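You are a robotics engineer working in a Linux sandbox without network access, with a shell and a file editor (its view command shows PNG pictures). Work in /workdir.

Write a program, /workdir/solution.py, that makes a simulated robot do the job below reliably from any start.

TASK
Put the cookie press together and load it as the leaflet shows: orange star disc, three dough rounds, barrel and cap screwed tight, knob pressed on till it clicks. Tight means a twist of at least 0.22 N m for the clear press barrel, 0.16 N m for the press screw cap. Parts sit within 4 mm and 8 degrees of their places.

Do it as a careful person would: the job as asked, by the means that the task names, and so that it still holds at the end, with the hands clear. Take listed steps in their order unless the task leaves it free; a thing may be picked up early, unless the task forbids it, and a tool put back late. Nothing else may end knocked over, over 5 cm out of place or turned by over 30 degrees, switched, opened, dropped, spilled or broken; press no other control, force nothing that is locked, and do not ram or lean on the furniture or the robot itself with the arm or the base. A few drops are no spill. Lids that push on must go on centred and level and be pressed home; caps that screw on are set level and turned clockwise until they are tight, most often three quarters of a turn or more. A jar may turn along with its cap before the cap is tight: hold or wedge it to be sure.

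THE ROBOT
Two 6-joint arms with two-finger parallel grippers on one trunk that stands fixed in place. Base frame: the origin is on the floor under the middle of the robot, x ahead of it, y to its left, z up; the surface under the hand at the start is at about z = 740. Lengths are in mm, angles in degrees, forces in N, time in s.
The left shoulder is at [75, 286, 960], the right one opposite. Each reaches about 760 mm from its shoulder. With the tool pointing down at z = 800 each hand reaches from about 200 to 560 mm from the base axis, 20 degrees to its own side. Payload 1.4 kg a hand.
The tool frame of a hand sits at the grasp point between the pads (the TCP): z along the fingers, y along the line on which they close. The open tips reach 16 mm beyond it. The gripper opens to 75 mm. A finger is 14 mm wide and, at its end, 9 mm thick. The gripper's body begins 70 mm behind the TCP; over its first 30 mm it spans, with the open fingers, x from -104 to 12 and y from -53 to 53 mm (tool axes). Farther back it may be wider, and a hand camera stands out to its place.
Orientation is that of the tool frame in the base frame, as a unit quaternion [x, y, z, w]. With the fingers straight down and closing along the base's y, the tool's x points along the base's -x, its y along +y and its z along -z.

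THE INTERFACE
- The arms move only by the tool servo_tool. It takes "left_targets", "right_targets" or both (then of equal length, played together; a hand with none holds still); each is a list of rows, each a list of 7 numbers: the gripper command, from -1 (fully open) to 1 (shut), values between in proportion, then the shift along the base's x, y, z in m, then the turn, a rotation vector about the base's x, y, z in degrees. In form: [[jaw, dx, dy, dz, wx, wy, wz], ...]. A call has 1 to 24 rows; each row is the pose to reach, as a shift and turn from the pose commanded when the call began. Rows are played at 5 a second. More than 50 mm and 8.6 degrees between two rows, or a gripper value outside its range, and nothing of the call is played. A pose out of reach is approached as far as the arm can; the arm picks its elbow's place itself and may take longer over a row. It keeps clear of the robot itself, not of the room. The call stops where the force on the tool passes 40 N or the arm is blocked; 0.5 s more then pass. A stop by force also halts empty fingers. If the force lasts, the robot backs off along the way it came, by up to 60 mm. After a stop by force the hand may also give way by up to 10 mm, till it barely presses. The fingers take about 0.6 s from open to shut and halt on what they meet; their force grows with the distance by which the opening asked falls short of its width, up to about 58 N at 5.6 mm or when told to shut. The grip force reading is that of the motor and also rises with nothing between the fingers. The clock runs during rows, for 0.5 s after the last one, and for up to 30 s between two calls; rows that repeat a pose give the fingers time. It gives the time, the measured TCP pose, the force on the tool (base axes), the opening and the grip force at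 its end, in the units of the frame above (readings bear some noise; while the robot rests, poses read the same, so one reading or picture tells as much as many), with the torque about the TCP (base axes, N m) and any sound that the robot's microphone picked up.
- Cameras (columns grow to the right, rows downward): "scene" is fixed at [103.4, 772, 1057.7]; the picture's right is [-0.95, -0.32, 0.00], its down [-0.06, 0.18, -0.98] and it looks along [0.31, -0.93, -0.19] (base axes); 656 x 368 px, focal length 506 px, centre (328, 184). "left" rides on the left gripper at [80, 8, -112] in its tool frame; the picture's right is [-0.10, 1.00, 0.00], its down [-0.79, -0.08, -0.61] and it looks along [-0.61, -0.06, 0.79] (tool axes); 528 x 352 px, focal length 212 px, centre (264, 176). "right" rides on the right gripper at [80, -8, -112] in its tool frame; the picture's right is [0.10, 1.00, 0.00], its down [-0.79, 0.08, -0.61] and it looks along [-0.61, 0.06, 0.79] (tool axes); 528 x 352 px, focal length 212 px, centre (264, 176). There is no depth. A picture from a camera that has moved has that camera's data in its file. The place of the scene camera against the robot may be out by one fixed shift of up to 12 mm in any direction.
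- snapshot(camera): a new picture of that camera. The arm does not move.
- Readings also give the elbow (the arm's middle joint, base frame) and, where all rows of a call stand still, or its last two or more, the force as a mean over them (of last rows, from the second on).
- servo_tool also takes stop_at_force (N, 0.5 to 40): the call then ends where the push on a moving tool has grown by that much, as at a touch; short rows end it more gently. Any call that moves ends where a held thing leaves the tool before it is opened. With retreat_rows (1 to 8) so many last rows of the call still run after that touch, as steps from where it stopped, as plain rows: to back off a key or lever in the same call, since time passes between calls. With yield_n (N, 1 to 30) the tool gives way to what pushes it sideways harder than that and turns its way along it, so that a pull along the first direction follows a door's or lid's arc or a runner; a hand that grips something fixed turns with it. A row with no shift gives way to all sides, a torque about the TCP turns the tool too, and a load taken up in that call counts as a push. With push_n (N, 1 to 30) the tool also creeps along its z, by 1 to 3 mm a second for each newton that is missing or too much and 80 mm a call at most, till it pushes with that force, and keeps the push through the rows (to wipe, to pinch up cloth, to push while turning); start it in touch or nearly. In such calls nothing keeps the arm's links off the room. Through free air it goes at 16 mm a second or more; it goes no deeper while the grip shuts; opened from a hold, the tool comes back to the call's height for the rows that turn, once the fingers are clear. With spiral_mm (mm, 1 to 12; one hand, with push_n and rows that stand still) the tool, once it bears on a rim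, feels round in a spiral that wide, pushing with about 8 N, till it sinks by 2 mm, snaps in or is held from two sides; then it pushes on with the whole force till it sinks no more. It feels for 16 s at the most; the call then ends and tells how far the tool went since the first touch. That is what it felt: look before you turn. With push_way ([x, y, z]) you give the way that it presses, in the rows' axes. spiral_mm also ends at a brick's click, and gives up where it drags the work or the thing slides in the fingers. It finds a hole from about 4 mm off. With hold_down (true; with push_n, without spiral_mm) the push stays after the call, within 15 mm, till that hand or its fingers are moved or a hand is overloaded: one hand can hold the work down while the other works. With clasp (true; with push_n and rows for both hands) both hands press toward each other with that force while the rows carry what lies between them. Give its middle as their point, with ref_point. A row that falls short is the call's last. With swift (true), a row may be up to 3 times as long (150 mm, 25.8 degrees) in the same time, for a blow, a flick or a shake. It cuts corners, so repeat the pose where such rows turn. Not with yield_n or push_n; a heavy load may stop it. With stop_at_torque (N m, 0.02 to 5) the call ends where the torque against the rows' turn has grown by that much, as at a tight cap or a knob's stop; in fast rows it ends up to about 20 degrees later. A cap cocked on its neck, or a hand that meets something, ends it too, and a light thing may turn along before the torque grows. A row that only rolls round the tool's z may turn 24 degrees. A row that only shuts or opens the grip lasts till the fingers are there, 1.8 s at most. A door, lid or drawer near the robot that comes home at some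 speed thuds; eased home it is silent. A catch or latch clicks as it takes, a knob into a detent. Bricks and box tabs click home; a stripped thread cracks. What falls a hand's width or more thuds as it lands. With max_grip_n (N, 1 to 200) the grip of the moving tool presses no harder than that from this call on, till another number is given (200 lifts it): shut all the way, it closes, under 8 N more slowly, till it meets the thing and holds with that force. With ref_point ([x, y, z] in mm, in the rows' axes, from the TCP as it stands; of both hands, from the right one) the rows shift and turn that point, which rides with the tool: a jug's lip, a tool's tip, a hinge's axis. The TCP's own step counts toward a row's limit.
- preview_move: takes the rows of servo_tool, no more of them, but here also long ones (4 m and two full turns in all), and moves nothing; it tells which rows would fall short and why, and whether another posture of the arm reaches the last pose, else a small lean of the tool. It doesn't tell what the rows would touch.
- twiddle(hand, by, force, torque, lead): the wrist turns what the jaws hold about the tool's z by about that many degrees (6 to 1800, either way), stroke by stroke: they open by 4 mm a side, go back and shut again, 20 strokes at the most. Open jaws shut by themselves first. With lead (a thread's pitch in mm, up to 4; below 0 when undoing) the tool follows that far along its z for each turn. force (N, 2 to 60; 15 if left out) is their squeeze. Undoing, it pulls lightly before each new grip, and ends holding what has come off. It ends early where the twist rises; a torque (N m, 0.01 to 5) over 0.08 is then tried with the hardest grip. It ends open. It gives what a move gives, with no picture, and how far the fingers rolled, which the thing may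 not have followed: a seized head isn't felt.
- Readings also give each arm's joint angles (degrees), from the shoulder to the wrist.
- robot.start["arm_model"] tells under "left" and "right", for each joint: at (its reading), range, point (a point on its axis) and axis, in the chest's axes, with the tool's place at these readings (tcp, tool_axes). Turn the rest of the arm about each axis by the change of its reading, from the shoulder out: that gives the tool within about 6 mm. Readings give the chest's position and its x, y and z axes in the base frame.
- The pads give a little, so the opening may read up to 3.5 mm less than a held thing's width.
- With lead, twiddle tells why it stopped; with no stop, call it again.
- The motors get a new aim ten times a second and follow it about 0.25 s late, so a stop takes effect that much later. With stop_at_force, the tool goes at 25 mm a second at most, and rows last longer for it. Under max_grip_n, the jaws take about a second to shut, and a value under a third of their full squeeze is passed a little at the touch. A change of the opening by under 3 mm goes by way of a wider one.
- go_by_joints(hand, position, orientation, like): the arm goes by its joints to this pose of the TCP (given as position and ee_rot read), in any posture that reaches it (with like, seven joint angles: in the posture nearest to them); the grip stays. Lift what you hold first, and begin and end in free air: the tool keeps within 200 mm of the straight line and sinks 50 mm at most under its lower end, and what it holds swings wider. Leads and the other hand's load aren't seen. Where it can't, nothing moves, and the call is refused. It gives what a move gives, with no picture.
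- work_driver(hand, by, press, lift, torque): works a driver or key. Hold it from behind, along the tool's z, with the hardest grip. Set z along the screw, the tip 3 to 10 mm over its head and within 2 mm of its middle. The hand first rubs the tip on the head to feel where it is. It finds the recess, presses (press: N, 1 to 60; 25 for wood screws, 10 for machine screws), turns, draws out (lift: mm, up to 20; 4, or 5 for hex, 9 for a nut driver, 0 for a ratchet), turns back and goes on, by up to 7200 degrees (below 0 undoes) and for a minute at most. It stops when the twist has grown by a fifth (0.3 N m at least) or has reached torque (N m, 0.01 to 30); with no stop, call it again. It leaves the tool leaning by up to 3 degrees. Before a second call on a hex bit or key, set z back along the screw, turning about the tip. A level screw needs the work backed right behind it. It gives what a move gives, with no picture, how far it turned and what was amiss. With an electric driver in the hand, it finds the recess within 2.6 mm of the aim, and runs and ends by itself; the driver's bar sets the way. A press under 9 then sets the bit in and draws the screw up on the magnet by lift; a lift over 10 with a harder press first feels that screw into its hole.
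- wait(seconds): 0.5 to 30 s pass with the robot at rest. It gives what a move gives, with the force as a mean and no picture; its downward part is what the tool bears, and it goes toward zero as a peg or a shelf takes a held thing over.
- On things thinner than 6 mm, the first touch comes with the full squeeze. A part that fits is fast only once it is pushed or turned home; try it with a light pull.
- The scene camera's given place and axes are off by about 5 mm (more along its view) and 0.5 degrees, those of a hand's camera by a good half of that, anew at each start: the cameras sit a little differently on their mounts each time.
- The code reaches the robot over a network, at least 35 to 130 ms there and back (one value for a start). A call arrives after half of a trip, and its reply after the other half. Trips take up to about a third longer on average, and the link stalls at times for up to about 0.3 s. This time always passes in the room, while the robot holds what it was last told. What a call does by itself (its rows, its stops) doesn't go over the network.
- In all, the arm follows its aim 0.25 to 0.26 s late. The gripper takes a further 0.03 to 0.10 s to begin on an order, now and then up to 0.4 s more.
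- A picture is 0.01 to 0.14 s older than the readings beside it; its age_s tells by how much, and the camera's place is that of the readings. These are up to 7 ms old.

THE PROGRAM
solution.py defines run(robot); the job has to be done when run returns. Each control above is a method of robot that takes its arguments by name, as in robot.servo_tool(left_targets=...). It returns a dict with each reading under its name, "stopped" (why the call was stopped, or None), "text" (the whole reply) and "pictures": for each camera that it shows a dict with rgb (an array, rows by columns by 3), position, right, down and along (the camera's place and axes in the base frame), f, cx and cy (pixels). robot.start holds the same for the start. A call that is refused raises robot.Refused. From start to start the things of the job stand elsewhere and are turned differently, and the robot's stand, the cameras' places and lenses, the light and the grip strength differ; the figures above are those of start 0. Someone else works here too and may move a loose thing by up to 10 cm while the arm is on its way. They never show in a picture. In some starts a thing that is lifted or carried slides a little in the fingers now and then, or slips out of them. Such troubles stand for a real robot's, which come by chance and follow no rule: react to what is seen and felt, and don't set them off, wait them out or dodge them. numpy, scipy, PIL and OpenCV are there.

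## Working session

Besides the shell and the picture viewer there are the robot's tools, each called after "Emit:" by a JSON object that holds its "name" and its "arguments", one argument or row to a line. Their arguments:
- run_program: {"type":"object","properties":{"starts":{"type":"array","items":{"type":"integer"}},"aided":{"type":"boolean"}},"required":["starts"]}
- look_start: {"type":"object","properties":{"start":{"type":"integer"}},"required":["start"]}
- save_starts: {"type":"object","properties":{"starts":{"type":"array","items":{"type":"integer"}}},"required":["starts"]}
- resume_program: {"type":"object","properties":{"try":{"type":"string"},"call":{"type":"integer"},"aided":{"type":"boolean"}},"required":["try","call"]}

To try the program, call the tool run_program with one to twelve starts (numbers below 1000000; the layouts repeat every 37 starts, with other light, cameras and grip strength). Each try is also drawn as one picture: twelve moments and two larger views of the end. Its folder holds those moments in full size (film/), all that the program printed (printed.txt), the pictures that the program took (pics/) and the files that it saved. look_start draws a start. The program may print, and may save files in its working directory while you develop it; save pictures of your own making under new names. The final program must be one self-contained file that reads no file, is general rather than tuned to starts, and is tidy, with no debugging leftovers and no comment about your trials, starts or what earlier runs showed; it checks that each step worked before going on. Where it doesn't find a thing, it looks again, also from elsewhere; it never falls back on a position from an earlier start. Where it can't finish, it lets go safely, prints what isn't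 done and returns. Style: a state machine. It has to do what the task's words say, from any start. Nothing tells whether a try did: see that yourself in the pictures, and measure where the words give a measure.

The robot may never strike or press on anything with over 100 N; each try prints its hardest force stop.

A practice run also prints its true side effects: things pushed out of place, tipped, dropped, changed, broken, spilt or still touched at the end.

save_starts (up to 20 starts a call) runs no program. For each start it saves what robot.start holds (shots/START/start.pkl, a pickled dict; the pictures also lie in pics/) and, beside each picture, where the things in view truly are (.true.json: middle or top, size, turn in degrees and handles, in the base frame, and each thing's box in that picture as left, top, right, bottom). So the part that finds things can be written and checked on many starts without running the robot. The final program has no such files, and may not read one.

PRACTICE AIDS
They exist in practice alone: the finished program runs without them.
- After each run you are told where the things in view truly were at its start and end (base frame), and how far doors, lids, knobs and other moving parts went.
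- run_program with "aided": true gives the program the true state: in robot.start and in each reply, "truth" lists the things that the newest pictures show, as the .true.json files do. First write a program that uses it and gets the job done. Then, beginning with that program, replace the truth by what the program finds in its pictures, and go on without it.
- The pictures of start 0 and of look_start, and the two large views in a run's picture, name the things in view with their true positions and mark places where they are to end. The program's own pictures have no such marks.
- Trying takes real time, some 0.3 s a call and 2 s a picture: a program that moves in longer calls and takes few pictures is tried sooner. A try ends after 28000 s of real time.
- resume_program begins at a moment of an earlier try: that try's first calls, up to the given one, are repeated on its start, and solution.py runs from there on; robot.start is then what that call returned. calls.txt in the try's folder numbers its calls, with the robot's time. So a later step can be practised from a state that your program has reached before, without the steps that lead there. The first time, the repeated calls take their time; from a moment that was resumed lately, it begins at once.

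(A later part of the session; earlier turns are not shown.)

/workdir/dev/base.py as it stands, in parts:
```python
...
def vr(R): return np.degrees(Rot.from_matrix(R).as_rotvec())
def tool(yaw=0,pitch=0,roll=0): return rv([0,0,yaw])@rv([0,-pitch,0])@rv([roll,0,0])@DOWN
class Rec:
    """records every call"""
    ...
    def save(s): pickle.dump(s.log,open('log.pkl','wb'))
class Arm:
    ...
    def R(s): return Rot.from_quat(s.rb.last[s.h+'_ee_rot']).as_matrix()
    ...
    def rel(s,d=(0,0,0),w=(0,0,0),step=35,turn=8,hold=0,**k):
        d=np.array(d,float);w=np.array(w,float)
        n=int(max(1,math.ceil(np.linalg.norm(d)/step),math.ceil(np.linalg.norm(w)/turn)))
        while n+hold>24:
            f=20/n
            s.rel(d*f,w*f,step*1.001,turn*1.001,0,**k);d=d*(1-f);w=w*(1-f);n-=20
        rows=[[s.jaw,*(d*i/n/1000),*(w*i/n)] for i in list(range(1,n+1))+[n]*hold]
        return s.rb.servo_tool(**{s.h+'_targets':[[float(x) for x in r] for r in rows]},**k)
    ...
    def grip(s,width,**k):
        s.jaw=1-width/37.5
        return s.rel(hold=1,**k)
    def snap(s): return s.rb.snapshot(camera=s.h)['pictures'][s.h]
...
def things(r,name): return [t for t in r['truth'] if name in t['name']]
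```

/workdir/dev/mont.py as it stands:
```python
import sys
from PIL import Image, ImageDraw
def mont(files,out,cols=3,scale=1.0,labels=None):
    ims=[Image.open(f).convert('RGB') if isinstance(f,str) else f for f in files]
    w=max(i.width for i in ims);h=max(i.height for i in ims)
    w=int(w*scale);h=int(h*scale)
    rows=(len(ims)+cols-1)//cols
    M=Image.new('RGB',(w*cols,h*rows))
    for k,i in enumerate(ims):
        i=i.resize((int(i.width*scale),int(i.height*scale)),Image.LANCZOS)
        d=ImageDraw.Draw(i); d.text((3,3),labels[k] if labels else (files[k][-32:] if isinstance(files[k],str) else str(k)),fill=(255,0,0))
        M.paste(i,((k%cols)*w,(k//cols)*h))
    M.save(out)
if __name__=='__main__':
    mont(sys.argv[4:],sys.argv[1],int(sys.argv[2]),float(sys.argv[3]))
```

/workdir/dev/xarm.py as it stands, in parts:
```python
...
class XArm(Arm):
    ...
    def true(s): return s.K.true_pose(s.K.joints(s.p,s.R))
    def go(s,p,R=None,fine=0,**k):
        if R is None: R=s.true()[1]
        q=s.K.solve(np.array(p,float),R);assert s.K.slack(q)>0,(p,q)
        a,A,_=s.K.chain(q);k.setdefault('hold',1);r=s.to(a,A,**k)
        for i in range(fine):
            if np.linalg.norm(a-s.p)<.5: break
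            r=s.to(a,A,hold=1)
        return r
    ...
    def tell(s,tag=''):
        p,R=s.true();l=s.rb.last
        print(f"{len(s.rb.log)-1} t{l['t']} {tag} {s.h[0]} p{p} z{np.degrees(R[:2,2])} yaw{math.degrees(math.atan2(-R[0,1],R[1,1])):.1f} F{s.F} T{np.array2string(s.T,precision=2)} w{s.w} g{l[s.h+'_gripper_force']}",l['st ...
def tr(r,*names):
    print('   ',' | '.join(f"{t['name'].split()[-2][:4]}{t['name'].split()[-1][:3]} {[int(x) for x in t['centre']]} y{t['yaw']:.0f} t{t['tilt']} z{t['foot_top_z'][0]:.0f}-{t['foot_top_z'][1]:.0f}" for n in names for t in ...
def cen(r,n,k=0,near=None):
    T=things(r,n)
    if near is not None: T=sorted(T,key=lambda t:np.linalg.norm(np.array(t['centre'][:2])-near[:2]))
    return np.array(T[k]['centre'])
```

View /workdir/tmp/m.png

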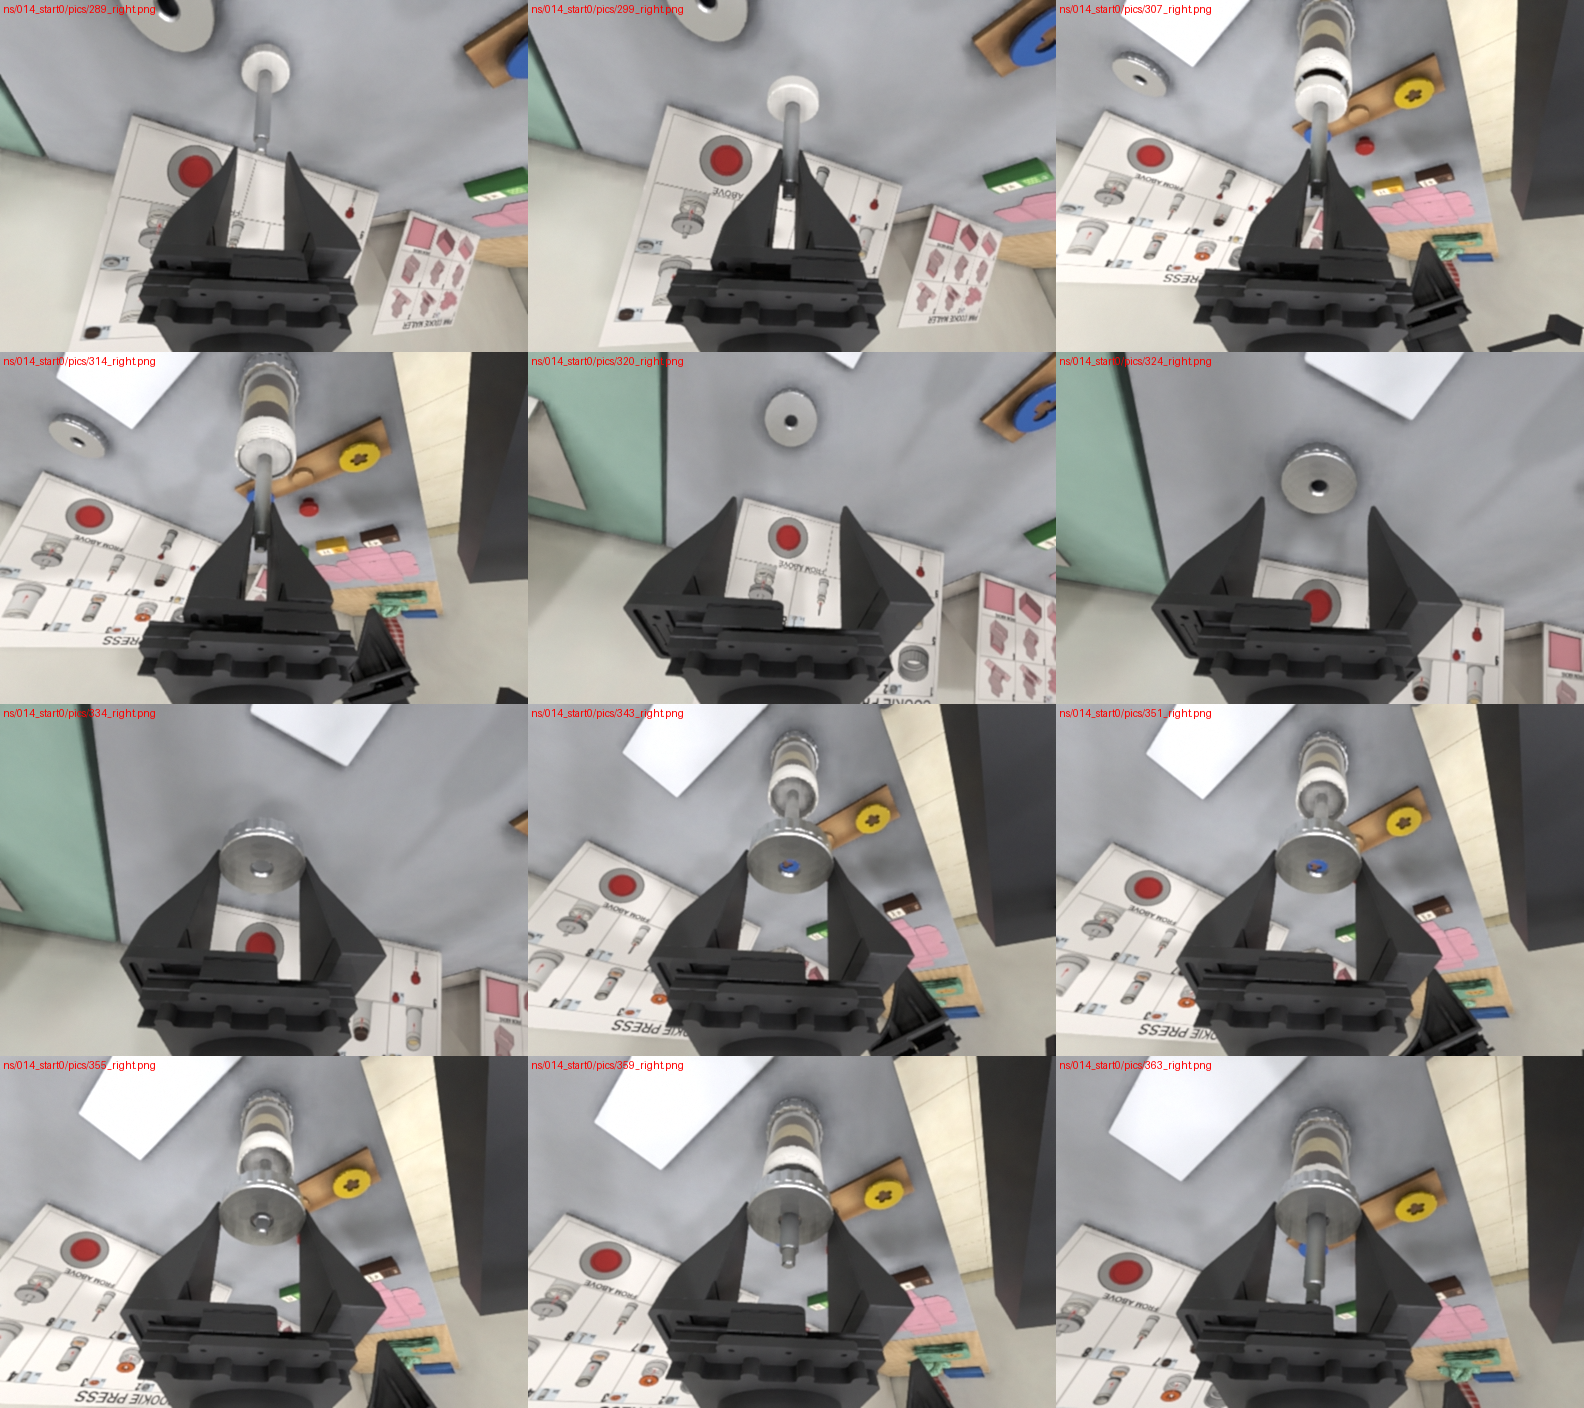

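```bash
cd /workdir; tail -1 runs/014_start0/calls.txt; cat > solution.py <<'EOF'
import sys; sys.path.insert(0,'/workdir/dev')
from xarm import *
def run(robot):
    rb=Rec(robot);L=XArm(rb,'left');R=XArm(rb,'right')
    try:
        R.grip(72,max_grip_n=200)
        def show(t): R.tell(t);tr(rb.last,'cap','foot ring')
        for k in range(6):
            c=cen(rb.snapshot(camera='right'),'foot ring')[:2] if k==0 else cen(rb.last,'foot ring')[:2]
            T=tool(47+60)
            R.go([*c,R.true()[0][2]],T);R.go([*c,857],T,fine=2);R.grip(0);show('grip')
            R.rel(push_n=8,hold=1)
            for j in range(3):
                p,A=R.true()
                R.rel(np.r_[c-p[:2],0],vr(tool(107-40*j-40)@A.T),push_n=8,stop_at_torque=.2);show('turn')
            R.grip(72)
    finally: rb.save()
EOF
```

```text
316 344.5 s snapshot
```

Emit:
{"name": "resume_program", "arguments": {
  "try": "014_start0",
  "call": 316,
  "aided": true
}}

```text
start 0: the program ran to its end; ended at 443 s after 62 calls; force stops 0; side effects: press plunger is still touched; picture: runs/015_start0/film.png
truly, at the start (base frame, mm): press foot ring middle [264.0, -4.0, 752.0], turned -59.0 degrees; orange star disc middle [335.0, 92.0, 760.0], turned -90.0 degrees; cocoa dough round middle [421.0, -8.0, 752.0], turned 149.0 degrees; vanilla dough round middle [561.0, 133.0, 752.0], turned -63.0 degrees; cocoa dough round middle [279.0, -217.0, 752.0], turned 153.0 degrees; press plunger middle [548.0, -55.0, 785.0], turned 136.0 degrees; clear press barrel middle [401.0, -227.0, 787.0], turned -16.0 degrees; press screw cap middle [539.0, -134.0, 748.0], turned -99.0 degrees; red press knob middle [364.0, 168.0, 754.0], turned 154.0 degrees; yellow flower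 disc middle [255.0, 92.0, 760.0], turned -90.0 degrees; small white board middle [363.0, -136.0, 743.0], turned -90.0 degrees; wooden disc rest middle [335.0, 92.0, 749.0], turned -90.0 degrees; blue clover disc middle [415.0, 91.0, 760.0], turned -90.0 degrees; clear square lid middle [333.0, -422.0, 760.0], turned -90.0 degrees; brown carton middle [288.0, 364.0, 754.0], turned -86.0 degrees; yellow carton middle [398.0, 364.0, 754.0], turned -95.0 degrees
truly, at the end (base frame, mm): press foot ring middle [314.0, -47.0, 752.0], turned -143.0 degrees; cocoa dough round middle [313.0, -48.0, 813.0], turned -68.0 degrees; vanilla dough round middle [313.0, -47.0, 789.0], turned 76.0 degrees; cocoa dough round middle [313.0, -47.0, 765.0], turned -13.0 degrees; press plunger middle [313.0, -46.0, 870.0], turned -4.0 degrees; clear press barrel middle [314.0, -47.0, 800.0], turned 178.0 degrees; press screw cap middle [314.0, -47.0, 845.0], turned -71.0 degrees; red press knob middle [364.0, 168.0, 754.0], turned 154.0 degrees; small white board middle [363.0, -136.0, 743.0], turned -90.0 degrees; wooden disc rest middle [335.0, 92.0, 749.0], turned -90.0 degrees; yellow flower disc middle [255.0, 92.0, 760.0], turned -90.0 degrees; blue clover disc middle [415.0, 91.0, 760.0], turned -90.0 degrees; brown carton middle [288.0, 364.0, 754.0], turned -86.0 degrees; yellow carton middle [398.0, 364.0, 754.0], turned -95.0 degrees; green carton middle [508.0, 364.0, 754.0], turned -87.0 degrees; pink cookie mailer right inner wall middle [350.0, 473.0, 741.0], turned to -0.0 degrees (shut 90.0, open 0.0)
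truly, parts that move: pink cookie mailer right inner wall turns from 90 (shut) to 0 (open) degrees: -0 at the start, -0 to -0 on the way, -0 at the end
 10.4] T[-0.48 -0.05  0.08] w56.9 g57.8  
    screcap [301, -46, 847] y-72 t1 z837-856 | footrin [302, -44, 753] y42 t1 z740-766
37 t401.2 grip r p[302.8 -43.6 858.7] z[0.3 0.4] yaw107.1 F[ 0.6  0.5 -0.5] T[-0.02  0.06  0.01] w57.0 g58.5  
    screcap [302, -44, 846] y-72 t0 z838-855 | footrin [302, -44, 752] y42 t0 z740-764
39 t404.4 turn r p[303.  -45.4 857.9] z[1.2 1. ] yaw67.4 F[2.1 2.4 9.8] T[-0.15  0.24  0.07] w57.0 g57.5  
    screcap [301, -46, 846] y-111 t1 z837-855 | footrin [303, -45, 752] y39 t1 z740-765
40 t406.2 turn r p[304.2 -44.7 857.3] z[1.8 1.2] yaw27.3 F[3.  3.  8.4] T[-0.34  0.03  0.14] w57.0 g57.8  
    screcap [303, -45, 846] y-152 t0 z837-854 | footrin [303, -45, 752] y38 t0 z740-764
41 t408.0 turn r p[303.1 -47.4 857.5] z[1.6 1.3] yaw-13.0 F[ 1.4 -0.2 10.9] T[-0.45  0.    0.06] w57.0 g57.9  
    screcap [302, -48, 846] y168 t2 z836-855 | footrin [303, -46, 753] y38 t1 z740-766
47 t417.4 grip r p[303.5 -44.2 859.4] z[0.1 0.3] yaw107.1 F[-0.8 -0.8 -0.5] T[-0.01 -0.07  0.03] w56.8 g57.9  
    screcap [303, -45, 845] y168 t0 z837-854 | footrin [303, -45, 752] y38 t0 z740-764
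49 t420.1 turn r p[303.7 -45.7 858.4] z[1.3 0.9] yaw67.8 F[ 0.3 -0.3  8.9] T[-0.06  0.27  0.07] w56.8 g58.0  
    screcap [302, -47, 845] y129 t1 z836-854 | footrin [303, -46, 752] y36 t1 z740-765
50 t422.7 turn r p[306.5 -47.5 857.9] z[1.9 1. ] yaw27.3 F[-1.6 -1.6  8.6] T[-0.28 -0.13  0.18] w56.8 g58.3  
    screcap [304, -48, 845] y89 t0 z836-853 | footrin [304, -48, 752] y14 t0 z740-764
51 t424.5 turn r p[309.4 -52.1 858.8] z[2.6 0.2] yaw-13.4 F[ 4.4 -1.5 11. ] T[-0.47  0.05  0.16] w56.8 g58.0  
    screcap [309, -53, 845] y47 t1 z836-855 | footrin [311, -52, 753] y-26 t1 z740-766
57 t434.2 grip r p[311.1 -51.1 857.7] z[-0.2  0.3] yaw107.1 F[ 0.3  0.2 -0.5] T[-0.03  0.03  0.02] w57.1 g57.7  
    screcap [310, -52, 845] y48 t0 z836-854 | footrin [311, -52, 752] y-25 t0 z740-764
59 t438.1 turn r p[303.4 -58.9 856.6] z[-0.5 -0.1] yaw67.8 F[-2.7 -1.1  7.9] T[0.13 0.11 0.07] w57.1 g58.2  
    screcap [301, -60, 845] y9 t0 z836-853 | footrin [301, -60, 752] y-64 t0 z740-764
60 t440.7 turn r p[304.5 -49.6 856.5] z[-0.2  0.3] yaw27.2 F[-1.5  0.2  9.9] T[-0.03  0.04  0.12] w57.1 g57.6  
    screcap [300, -49, 845] y-31 t0 z836-853 | footrin [300, -50, 752] y-104 t0 z740-764
61 t442.4 turn r p[317.9 -48.  856.3] z[1.3 0.3] yaw-12.8 F[ 1.4  0.1 12.1] T[-0.31  0.18  0.06] w57.1 g58.7  
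    screcap [314, -47, 845] y-71 t0 z836-853 | footrin [314, -47, 752] y-143 t0 z740-764
```

```bash
cd /workdir; tail -1 runs/015_start0/calls.txt; cat > solution.py <<'EOF'
import sys; sys.path.insert(0,'/workdir/dev')
from xarm import *
def run(robot):
    rb=Rec(robot);L=XArm(rb,'left');R=XArm(rb,'right');R.jaw=1-72/37.5
    try:
        def show(t): R.tell(t);tr(rb.last,'cap','foot ring')
        c=cen(rb.snapshot(camera='right'),'foot ring')[:2]
        for y0 in (70,20):
            R.grip(72)
            T=tool(y0)
            R.go([*c,R.true()[0][2]],T);R.go([*c,857],T,fine=2);R.grip(0);show('grip')
            for f in (10,20,30,30):
                R.rel(push_n=f,hold=2,hold_down=True);show('push')
            for j in range(5):
                R.rel([0,0,0],[0,0,-4],push_n=30,hold=1,hold_down=True);show('turn')
            c=cen(rb.last,'foot ring')[:2]
    finally: rb.save()
EOF
```

```text
378 443.4 s servo_tool
```

Emit:
{"name": "resume_program", "arguments": {
  "try": "015_start0",
  "call": 378,
  "aided": true
}}

```text
start 0: the program ran to its end; ended at 476 s after 31 calls; force stops 1, the hardest at 40 N; side effects: press cap is still touched; picture: runs/016_start0/film.png
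truly, at the start (base frame, mm): press foot ring middle [264.0, -4.0, 752.0], turned -59.0 degrees; orange star disc middle [335.0, 92.0, 760.0], turned -90.0 degrees; cocoa dough round middle [421.0, -8.0, 752.0], turned 149.0 degrees; vanilla dough round middle [561.0, 133.0, 752.0], turned -63.0 degrees; cocoa dough round middle [279.0, -217.0, 752.0], turned 153.0 degrees; press plunger middle [548.0, -55.0, 785.0], turned 136.0 degrees; clear press barrel middle [401.0, -227.0, 787.0], turned -16.0 degrees; press screw cap middle [539.0, -134.0, 748.0], turned -99.0 degrees; red press knob middle [364.0, 168.0, 754.0], turned 154.0 degrees; yellow flower disc middle [255.0, 92.0, 760.0], turned -90.0 degrees; small white board middle [363.0, -136.0, 743.0], turned -90.0 degrees; wooden disc rest middle [335.0, 92.0, 749.0], turned -90.0 degrees; blue clover disc middle [415.0, 91.0, 760.0], turned -90.0 degrees; clear square lid middle [333.0, -422.0, 760.0], turned -90.0 degrees; brown carton middle [288.0, 364.0, 754.0], turned -86.0 degrees; yellow carton middle [398.0, 364.0, 754.0], turned -95.0 degrees
truly, at the end (base frame, mm): press foot ring middle [320.0, -49.0, 752.0], turned -155.0 degrees; cocoa dough round middle [319.0, -51.0, 813.0], turned -85.0 degrees; vanilla dough round middle [319.0, -50.0, 789.0], turned 62.0 degrees; cocoa dough round middle [320.0, -50.0, 765.0], turned -26.0 degrees; press plunger middle [320.0, -49.0, 870.0], turned -25.0 degrees; clear press barrel middle [320.0, -49.0, 800.0], turned 163.0 degrees; press screw cap middle [320.0, -50.0, 845.0], turned -101.0 degrees; red press knob middle [364.0, 168.0, 754.0], turned 154.0 degrees; small white board middle [363.0, -136.0, 743.0], turned -90.0 degrees; wooden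 disc rest middle [335.0, 92.0, 749.0], turned -90.0 degrees; yellow flower disc middle [255.0, 92.0, 760.0], turned -90.0 degrees; blue clover disc middle [415.0, 91.0, 760.0], turned -90.0 degrees; brown carton middle [288.0, 364.0, 754.0], turned -86.0 degrees; yellow carton middle [398.0, 364.0, 754.0], turned -95.0 degrees; green carton middle [508.0, 364.0, 754.0], turned -87.0 degrees; pink cookie mailer right inner wall middle [350.0, 473.0, 741.0], turned to -0.0 degrees (shut 90.0, open 0.0)
truly, parts that move: pink cookie mailer right inner wall turns from 90 (shut) to 0 (open) degrees: -0 at the start, -0 to -0 on the way, -0 at the end
trin [317, -50, 752] y-144 t0 z740-764
23 t467.9 push r p[316.9 -49.8 856.5] z[ 0.1 -0.1] yaw20.0 F[3.2 2.1 5.8] T[0.08 0.03 0.  ] w55.2 g57.6  {'right_still pressing with': 10, 'stops so far': '1, the hardest at 40 N'}
    screcap [317, -50, 845] y-84 t0 z836-853 | footrin [317, -50, 752] y-144 t0 z740-764
24 t469.1 push r p[316.6 -50.1 856.1] z[0.3 0.2] yaw20.0 F[ 2.7  2.1 12. ] T[-0.28  0.21  0.  ] w55.2 g58.0  {'right_still pressing with': 20, 'stops so far': '1, the hardest at 40 N'}
    screcap [317, -50, 845] y-84 t0 z836-853 | footrin [317, -50, 752] y-144 t0 z740-764
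25 t470.3 push r p[316.5 -49.8 855. ] z[0.7 0.4] yaw20.1 F[ 1.5  1.5 19.2] T[-0.52  0.09  0.  ] w55.2 g57.8  {'right_still pressing with': 30, 'stops so far': '1, the hardest at 40 N'}
    screcap [317, -50, 845] y-84 t0 z836-853 | footrin [317, -50, 752] y-144 t0 z740-764
26 t471.4 push r p[317.3 -50.5 854.4] z[1.  0.6] yaw20.0 F[-1.9 -1.2 25.5] T[-0.53  0.02 -0.02] w55.2 g58.0  {'right_still pressing with': 30, 'stops so far': '1, the hardest at 40 N'}
    screcap [317, -50, 845] y-84 t0 z836-853 | footrin [317, -50, 752] y-144 t0 z740-764
27 t472.4 turn r p[317.8 -50.8 854.1] z[1.4 0.8] yaw18.0 F[ 1.7  0.5 27.9] T[-0.53  0.14  0.38] w55.2 g58.1  {'right_still pressing with': 30, 'stops so far': '1, the hardest at 40 N'}
    screcap [317, -50, 845] y-86 t0 z836-853 | footrin [318, -50, 752] y-145 t0 z740-764
28 t473.4 turn r p[318.1 -50.3 853.7] z[1.7 1. ] yaw14.3 F[-2.  -2.5 27.4] T[-0.26 -0.25  0.23] w55.2 g57.9  {'right_still pressing with': 30, 'stops so far': '1, the hardest at 40 N'}
    screcap [318, -50, 845] y-90 t0 z836-853 | footrin [318, -50, 752] y-148 t0 z740-764
29 t474.4 turn r p[318.  -50.5 853.1] z[1.8 1.1] yaw10.4 F[ 0.6 -1.3 28.7] T[-0.64  0.03  0.28] w55.2 g57.4  {'right_still pressing with': 30, 'stops so far': '1, the hardest at 40 N'}
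    screcap [319, -50, 845] y-93 t0 z836-853 | footrin [319, -50, 752] y-150 t0 z740-764
30 t475.3 turn r p[318.2 -50.2 852.9] z[1.9 1. ] yaw6.4 F[-0.4 -1.5 31. ] T[-0.63 -0.04  0.29] w55.2 g57.5  {'right_still pressing with': 30, 'stops so far': '1, the hardest at 40 N'}
    screcap [319, -50, 845] y-97 t0 z836-853 | footrin [319, -50, 752] y-152 t0 z740-764
31 t476.3 turn r p[318.7 -49.7 852.6] z[1.9 1.3] yaw2.6 F[-0.5 -1.7 29. ] T[-0.59  0.08  0.27] w55.2 g58.0  {'right_still pressing with': 30, 'stops so far': '1, the hardest at 40 N'}
    screcap [320, -50, 845] y-101 t0 z836-853 | footrin [320, -49, 752] y-155 t0 z740-764
```

```bash
cd /workdir; cut -c1-150 runs/016_start0/printed.txt
```

```text
7 t450.6 grip r p[318.1 -50.5 857.8] z[-0.1  0. ] yaw70.1 F[-0.3 -0.4 -0.3] T[-0.01  0.04  0.01] w56.4 g57.5  
    screcap [317, -50, 845] y-72 t0 z836-854 | footrin [317, -51, 752] y-143 t0 z740-764
8 t451.7 push r p[318.1 -50.2 857.3] z[0.2 0.2] yaw70.1 F[0.4 1.4 5.8] T[ 0.    0.15 -0.01] w56.4 g57.8  {'right_still pressing with': 10}
    screcap [317, -51, 845] y-71 t0 z836-854 | footrin [317, -51, 752] y-143 t0 z740-764
9 t452.9 push r p[318.2 -50.3 856.5] z[0.3 0.4] yaw70.0 F[ 1.7  3.2 12.9] T[-0.04  0.35 -0.01] w56.4 g57.7  {'right_still pressing with': 20}
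    screcap [317, -51, 845] y-71 t1 z836-854 | footrin [317, -51, 752] y-143 t0 z740-764
10 t454.1 push r p[318.8 -49.9 855.1] z[0.8 0.8] yaw69.9 F[ 1.7  2.1 18.5] T[-0.07  0.41 -0.06] w56.6 g57.4  {'right_still pressing with': 30}
    screcap [317, -51, 845] y-71 t0 z836-853 | footrin [317, -50, 752] y-143 t0 z740-764
11 t455.2 push r p[318.3 -49.5 854.4] z[1.1 1.1] yaw69.9 F[-0.4  0.2 24.5] T[0.02 0.23 0.  ] w56.6 g57.7  {'right_still pressing with': 30}
    screcap [317, -50, 845] y-71 t0 z836-853 | footrin [317, -50, 752] y-143 t0 z740-764
12 t456.2 turn r p[318.8 -49.7 852.1] z[1.7 0.9] yaw66.1 F[-2.1 -1.1 25.2] T[ 0.2   0.17 -0.01] w55.6 g52.9  {'right_still pressing with': 30}
    screcap [317, -50, 845] y-71 t0 z836-853 | footrin [317, -50, 752] y-143 t0 z740-764
13 t457.1 turn r p[318.9 -49.7 851.8] z[1.7 1.1] yaw63.4 F[-0.2  0.  28. ] T[-0.11  0.5   0.11] w55.6 g53.1  {'right_still pressing with': 30}
    screcap [317, -50, 845] y-74 t0 z836-853 | footrin [317, -50, 752] y-143 t0 z740-764
14 t458.1 turn r p[318.8 -49.7 851.5] z[1.7 1.1] yaw59.8 F[-0.8  0.4 28.1] T[-0.07  0.27  0.2 ] w55.6 g53.1  {'right_still pressing with': 30}
    screcap [317, -50, 845] y-77 t0 z836-853 | footrin [317, -50, 752] y-143 t0 z740-764
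15 t459.1 turn r p[318.8 -49.9 851.3] z[2.  1.2] yaw56.0 F[-1.3 -0.1 28.3] T[-0.13  0.27  0.21] w55.6 g52.4  {'right_still pressing with': 30}
    screcap [317, -50, 845] y-81 t0 z836-853 | footrin [317, -50, 752] y-143 t0 z740-764
16 t460.0 turn r p[318.3 -50.8 850.4] z[1.9 1.3] yaw52.8 F[-0.1  0.1 29.7] T[-0.02  0.37  0.26] w55.5 g52.7  {'right_still pressing with': 30}
    screcap [317, -50, 845] y-84 t0 z836-853 | footrin [317, -50, 752] y-143 t0 z740-764
22 t466.8 grip r p[316.9 -50.  857.4] z[ 0.1 -0.1] yaw20.0 F[ 0.9  0.3 -0.1] T[0.07 0.03 0.  ] w55.2 g58.2  {'stops so far': '1, the hardest at 40 N'}
    screcap [317, -50, 845] y-84 t0 z836-853 | footrin [317, -50, 752] y-144 t0 z740-764
23 t467.9 push r p[316.9 -49.8 856.5] z[ 0.1 -0.1] yaw20.0 F[3.2 2.1 5.8] T[0.08 0.03 0.  ] w55.2 g57.6  {'right_still pressing with': 10, 'stops so f
    screcap [317, -50, 845] y-84 t0 z836-853 | footrin [317, -50, 752] y-144 t0 z740-764
24 t469.1 push r p[316.6 -50.1 856.1] z[0.3 0.2] yaw20.0 F[ 2.7  2.1 12. ] T[-0.28  0.21  0.  ] w55.2 g58.0  {'right_still pressing with': 20, 'stops 
    screcap [317, -50, 845] y-84 t0 z836-853 | footrin [317, -50, 752] y-144 t0 z740-764
25 t470.3 push r p[316.5 -49.8 855. ] z[0.7 0.4] yaw20.1 F[ 1.5  1.5 19.2] T[-0.52  0.09  0.  ] w55.2 g57.8  {'right_still pressing with': 30, 'stops 
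    screcap [317, -50, 845] y-84 t0 z836-853 | footrin [317, -50, 752] y-144 t0 z740-764
26 t471.4 push r p[317.3 -50.5 854.4] z[1.  0.6] yaw20.0 F[-1.9 -1.2 25.5] T[-0.53  0.02 -0.02] w55.2 g58.0  {'right_still pressing with': 30, 'stops 
    screcap [317, -50, 845] y-84 t0 z836-853 | footrin [317, -50, 752] y-144 t0 z740-764
27 t472.4 turn r p[317.8 -50.8 854.1] z[1.4 0.8] yaw18.0 F[ 1.7  0.5 27.9] T[-0.53  0.14  0.38] w55.2 g58.1  {'right_still pressing with': 30, 'stops 
    screcap [317, -50, 845] y-86 t0 z836-853 | footrin [318, -50, 752] y-145 t0 z740-764
28 t473.4 turn r p[318.1 -50.3 853.7] z[1.7 1. ] yaw14.3 F[-2.  -2.5 27.4] T[-0.26 -0.25  0.23] w55.2 g57.9  {'right_still pressing with': 30, 'stops 
    screcap [318, -50, 845] y-90 t0 z836-853 | footrin [318, -50, 752] y-148 t0 z740-764
29 t474.4 turn r p[318.  -50.5 853.1] z[1.8 1.1] yaw10.4 F[ 0.6 -1.3 28.7] T[-0.64  0.03  0.28] w55.2 g57.4  {'right_still pressing with': 30, 'stops 
    screcap [319, -50, 845] y-93 t0 z836-853 | footrin [319, -50, 752] y-150 t0 z740-764
30 t475.3 turn r p[318.2 -50.2 852.9] z[1.9 1. ] yaw6.4 F[-0.4 -1.5 31. ] T[-0.63 -0.04  0.29] w55.2 g57.5  {'right_still pressing with': 30, 'stops s
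    screcap [319, -50, 845] y-97 t0 z836-853 | footrin [319, -50, 752] y-152 t0 z740-764
31 t476.3 turn r p[318.7 -49.7 852.6] z[1.9 1.3] yaw2.6 F[-0.5 -1.7 29. ] T[-0.59  0.08  0.27] w55.2 g58.0  {'right_still pressing with': 30, 'stops s
    screcap [320, -50, 845] y-101 t0 z836-853 | footrin [320, -49, 752] y-155 t0 z740-764
```

```bash
cd /workdir; tail -1 runs/016_start0/calls.txt; cat > solution.py <<'EOF'
import sys; sys.path.insert(0,'/workdir/dev')
from xarm import *
def run(robot):
    rb=Rec(robot);L=XArm(rb,'left');R=XArm(rb,'right')
    try:
        R.rel([0,0,2]);R.grip(72);R.go([320,-50,945],tool(10));R.go([300,-300,940],tool(0))
        A=L;c=(364,168);T=tool(-23+60,0)
        L.grip(55);L.go([*c,900],T);r=rb.snapshot(camera='left');c=cen(r,'knob')[:2]
        L.go([*c,800],T,fine=1);L.go([*c,770],T,fine=2);L.snap();L.grip(0,max_grip_n=200);L.tell('grip')
        L.go([*c,960],T);L.snap();T=tool(-53+95)
        L.go([320,-50,960],T,fine=2)
        for k in range(2):
            r=rb.snapshot(camera='left');b=cen(r,'plunger');o=things(r,'knob')[0]
            d=b-o['centre'];d[2]=919-o['foot_top_z'][0];A.go(A.true()[0]+d,T,fine=3)
        A.tell('above');tr(rb.snapshot(camera='left'),'knob','plunger')
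        for f in (4,8,8,12,16,20,25,30):
            A.rel(push_n=f,hold=3);A.tell('push %d'%f);tr(rb.last,'knob','plunger')
        A.snap()
    finally: rb.save()
EOF
```

```text
409 476.3 s servo_tool
```

Emit:
{"name": "resume_program", "arguments": {
  "try": "016_start0",
  "call": 409,
  "aided": true
}}

```text
start 0: the program ran to its end; ended at 517 s after 39 calls; force stops 2, the hardest at 40 N; side effects: press knob is still touched; picture: runs/017_start0/film.png
truly, at the start (base frame, mm): press foot ring middle [264.0, -4.0, 752.0], turned -59.0 degrees; orange star disc middle [335.0, 92.0, 760.0], turned -90.0 degrees; cocoa dough round middle [421.0, -8.0, 752.0], turned 149.0 degrees; vanilla dough round middle [561.0, 133.0, 752.0], turned -63.0 degrees; cocoa dough round middle [279.0, -217.0, 752.0], turned 153.0 degrees; press plunger middle [548.0, -55.0, 785.0], turned 136.0 degrees; clear press barrel middle [401.0, -227.0, 787.0], turned -16.0 degrees; press screw cap middle [539.0, -134.0, 748.0], turned -99.0 degrees; red press knob middle [364.0, 168.0, 754.0], turned 154.0 degrees; yellow flower disc middle [255.0, 92.0, 760.0], turned -90.0 degrees; small white board middle [363.0, -136.0, 743.0], turned -90.0 degrees; wooden disc rest middle [335.0, 92.0, 749.0], turned -90.0 degrees; blue clover disc middle [415.0, 91.0, 760.0], turned -90.0 degrees; clear square lid middle [333.0, -422.0, 760.0], turned -90.0 degrees; brown carton middle [288.0, 364.0, 754.0], turned -86.0 degrees; yellow carton middle [398.0, 364.0, 754.0], turned -95.0 degrees
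truly, at the end (base frame, mm): press foot ring middle [320.0, -49.0, 752.0], turned -156.0 degrees; cocoa dough round middle [319.0, -50.0, 812.0], turned -86.0 degrees; vanilla dough round middle [319.0, -50.0, 789.0], turned 61.0 degrees; cocoa dough round middle [319.0, -49.0, 765.0], turned -27.0 degrees; press plunger middle [318.0, -49.0, 869.0], turned -26.0 degrees; clear press barrel middle [320.0, -49.0, 800.0], turned 162.0 degrees; press screw cap middle [320.0, -49.0, 845.0], turned -102.0 degrees; red press knob middle [316.0, -48.0, 918.0], turned 160.0 degrees; small white board middle [363.0, -136.0, 743.0], turned -90.0 degrees; yellow flower disc middle [255.0, 92.0, 760.0], turned -90.0 degrees; clear square lid middle [333.0, -422.0, 760.0], turned -90.0 degrees; wooden disc rest middle [335.0, 92.0, 749.0], turned -90.0 degrees; blue clover disc middle [415.0, 91.0, 760.0], turned -90.0 degrees; red divider strip middle [466.0, -527.0, 760.0], turned -90.0 degrees; red divider strip middle [499.0, -527.0, 760.0], turned -90.0 degrees; wooden strip rack middle [516.0, -527.0, 749.0], turned -90.0 degrees
truly, parts that move: pink cookie mailer right inner wall turns from 90 (shut) to 0 (open) degrees: -0 at the start, -0 to -0 on the way, -0 at the end
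14 t491.5 grip l p[363.7 168.3 769.4] z[0.1 0.3] yaw36.9 F[0.4 0.2 0.4] T[-0.01  0.02  0.01] w34.1 g57.9  {'stops so far': '2, the hardest at 40 N'}
29 t505.6 above l p[320.7 -47.6 948.8] z[ 0.2 -0.2] yaw42.2 F[ 0.4  0.4 -1.3] T[ 0.02 -0.02  0.  ] w34.1 g57.9  {'stops so far': '2, the hardest at 40 N'}
    preskno [319, -47, 932] y159 t0 z918-946 | presplu [319, -48, 870] y-27 t0 z825-915
31 t507.2 push 4 l p[321.9 -48.1 940.1] z[ 0.4 -0.2] yaw42.2 F[ 4.2 -3.9  0.5] T[0.01 0.   0.03] w34.1 g57.7  {'stops so far': '2, the hardest at 40 N'}
    preskno [320, -48, 923] y159 t0 z909-937 | presplu [319, -48, 870] y-27 t0 z825-915
32 t508.6 push 8 l p[320.8 -48.  934.6] z[ 0.5 -0.6] yaw42.3 F[-0.6 -0.6  3. ] T[ 0.1   0.01 -0.01] w34.1 g57.4  {'heard': 'snap', 'stops so far': '2, the hardest at 40 N'}
    preskno [319, -48, 919] y159 t1 z905-933 | presplu [319, -48, 870] y-27 t1 z824-915
33 t510.0 push 8 l p[320.6 -48.3 934.2] z[ 0.6 -0.8] yaw42.2 F[ 2.1 -2.4  6.6] T[0.23 0.02 0.01] w34.1 g58.4  {'stops so far': '2, the hardest at 40 N'}
    preskno [319, -48, 919] y159 t1 z904-933 | presplu [319, -48, 869] y-27 t1 z824-915
34 t511.3 push 12 l p[319.5 -48.4 933.8] z[ 0.8 -1.1] yaw42.3 F[ 0.8 -0.6  7.7] T[0.27 0.07 0.  ] w34.1 g58.2  {'stops so far': '2, the hardest at 40 N'}
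    preskno [318, -48, 919] y159 t1 z904-933 | presplu [319, -49, 869] y-27 t1 z824-915
35 t512.7 push 16 l p[319.2 -47.7 932.9] z[ 0.9 -1.7] yaw42.3 F[ 0.5  0.4 12.7] T[0.39 0.06 0.02] w34.1 g57.9  {'stops so far': '2, the hardest at 40 N'}
    preskno [318, -47, 918] y159 t2 z903-933 | presplu [319, -48, 869] y-27 t2 z823-915
36 t514.1 push 20 l p[318.8 -46.8 932.1] z[ 1.  -2.2] yaw42.3 F[-0.6  2.3 14.4] T[ 0.48  0.12 -0.03] w34.1 g57.6  {'stops so far': '2, the hardest at 40 N'}
    preskno [318, -46, 918] y159 t2 z903-933 | presplu [319, -48, 869] y-27 t2 z823-915
37 t515.4 push 25 l p[318.2 -47.7 931.3] z[ 0.7 -2.9] yaw42.4 F[-0.4  1.9 19.1] T[0.58 0.15 0.01] w34.0 g57.9  {'stops so far': '2, the hardest at 40 N'}
    preskno [317, -47, 918] y159 t2 z903-933 | presplu [318, -48, 869] y-26 t2 z823-915
38 t516.8 push 30 l p[317.1 -48.4 930.4] z[ 0.6 -4.2] yaw42.4 F[-0.3  4.7 23.2] T[ 0.69  0.33 -0.01] w34.0 g57.7  {'stops so far': '2, the hardest at 40 N'}
    preskno [316, -48, 918] y160 t3 z903-933 | presplu [318, -49, 869] y-26 t2 z823-915
```

```bash
cd /workdir; cut -c1-220 runs/017_start0/printed.txt; python3 dev/mont.py tmp/m.png 3 1.0 $(ls runs/017_start0/pics/*left.png | tail -7)
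```

```text
14 t491.5 grip l p[363.7 168.3 769.4] z[0.1 0.3] yaw36.9 F[0.4 0.2 0.4] T[-0.01  0.02  0.01] w34.1 g57.9  {'stops so far': '2, the hardest at 40 N'}
29 t505.6 above l p[320.7 -47.6 948.8] z[ 0.2 -0.2] yaw42.2 F[ 0.4  0.4 -1.3] T[ 0.02 -0.02  0.  ] w34.1 g57.9  {'stops so far': '2, the hardest at 40 N'}
    preskno [319, -47, 932] y159 t0 z918-946 | presplu [319, -48, 870] y-27 t0 z825-915
31 t507.2 push 4 l p[321.9 -48.1 940.1] z[ 0.4 -0.2] yaw42.2 F[ 4.2 -3.9  0.5] T[0.01 0.   0.03] w34.1 g57.7  {'stops so far': '2, the hardest at 40 N'}
    preskno [320, -48, 923] y159 t0 z909-937 | presplu [319, -48, 870] y-27 t0 z825-915
32 t508.6 push 8 l p[320.8 -48.  934.6] z[ 0.5 -0.6] yaw42.3 F[-0.6 -0.6  3. ] T[ 0.1   0.01 -0.01] w34.1 g57.4  {'heard': 'snap', 'stops so far': '2, the hardest at 40 N'}
    preskno [319, -48, 919] y159 t1 z905-933 | presplu [319, -48, 870] y-27 t1 z824-915
33 t510.0 push 8 l p[320.6 -48.3 934.2] z[ 0.6 -0.8] yaw42.2 F[ 2.1 -2.4  6.6] T[0.23 0.02 0.01] w34.1 g58.4  {'stops so far': '2, the hardest at 40 N'}
    preskno [319, -48, 919] y159 t1 z904-933 | presplu [319, -48, 869] y-27 t1 z824-915
34 t511.3 push 12 l p[319.5 -48.4 933.8] z[ 0.8 -1.1] yaw42.3 F[ 0.8 -0.6  7.7] T[0.27 0.07 0.  ] w34.1 g58.2  {'stops so far': '2, the hardest at 40 N'}
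    preskno [318, -48, 919] y159 t1 z904-933 | presplu [319, -49, 869] y-27 t1 z824-915
35 t512.7 push 16 l p[319.2 -47.7 932.9] z[ 0.9 -1.7] yaw42.3 F[ 0.5  0.4 12.7] T[0.39 0.06 0.02] w34.1 g57.9  {'stops so far': '2, the hardest at 40 N'}
    preskno [318, -47, 918] y159 t2 z903-933 | presplu [319, -48, 869] y-27 t2 z823-915
36 t514.1 push 20 l p[318.8 -46.8 932.1] z[ 1.  -2.2] yaw42.3 F[-0.6  2.3 14.4] T[ 0.48  0.12 -0.03] w34.1 g57.6  {'stops so far': '2, the hardest at 40 N'}
    preskno [318, -46, 918] y159 t2 z903-933 | presplu [319, -48, 869] y-27 t2 z823-915
37 t515.4 push 25 l p[318.2 -47.7 931.3] z[ 0.7 -2.9] yaw42.4 F[-0.4  1.9 19.1] T[0.58 0.15 0.01] w34.0 g57.9  {'stops so far': '2, the hardest at 40 N'}
    preskno [317, -47, 918] y159 t2 z903-933 | presplu [318, -48, 869] y-26 t2 z823-915
38 t516.8 push 30 l p[317.1 -48.4 930.4] z[ 0.6 -4.2] yaw42.4 F[-0.3  4.7 23.2] T[ 0.69  0.33 -0.01] w34.0 g57.7  {'stops so far': '2, the hardest at 40 N'}
    preskno [316, -48, 918] y160 t3 z903-933 | presplu [318, -49, 869] y-26 t2 z823-915
```

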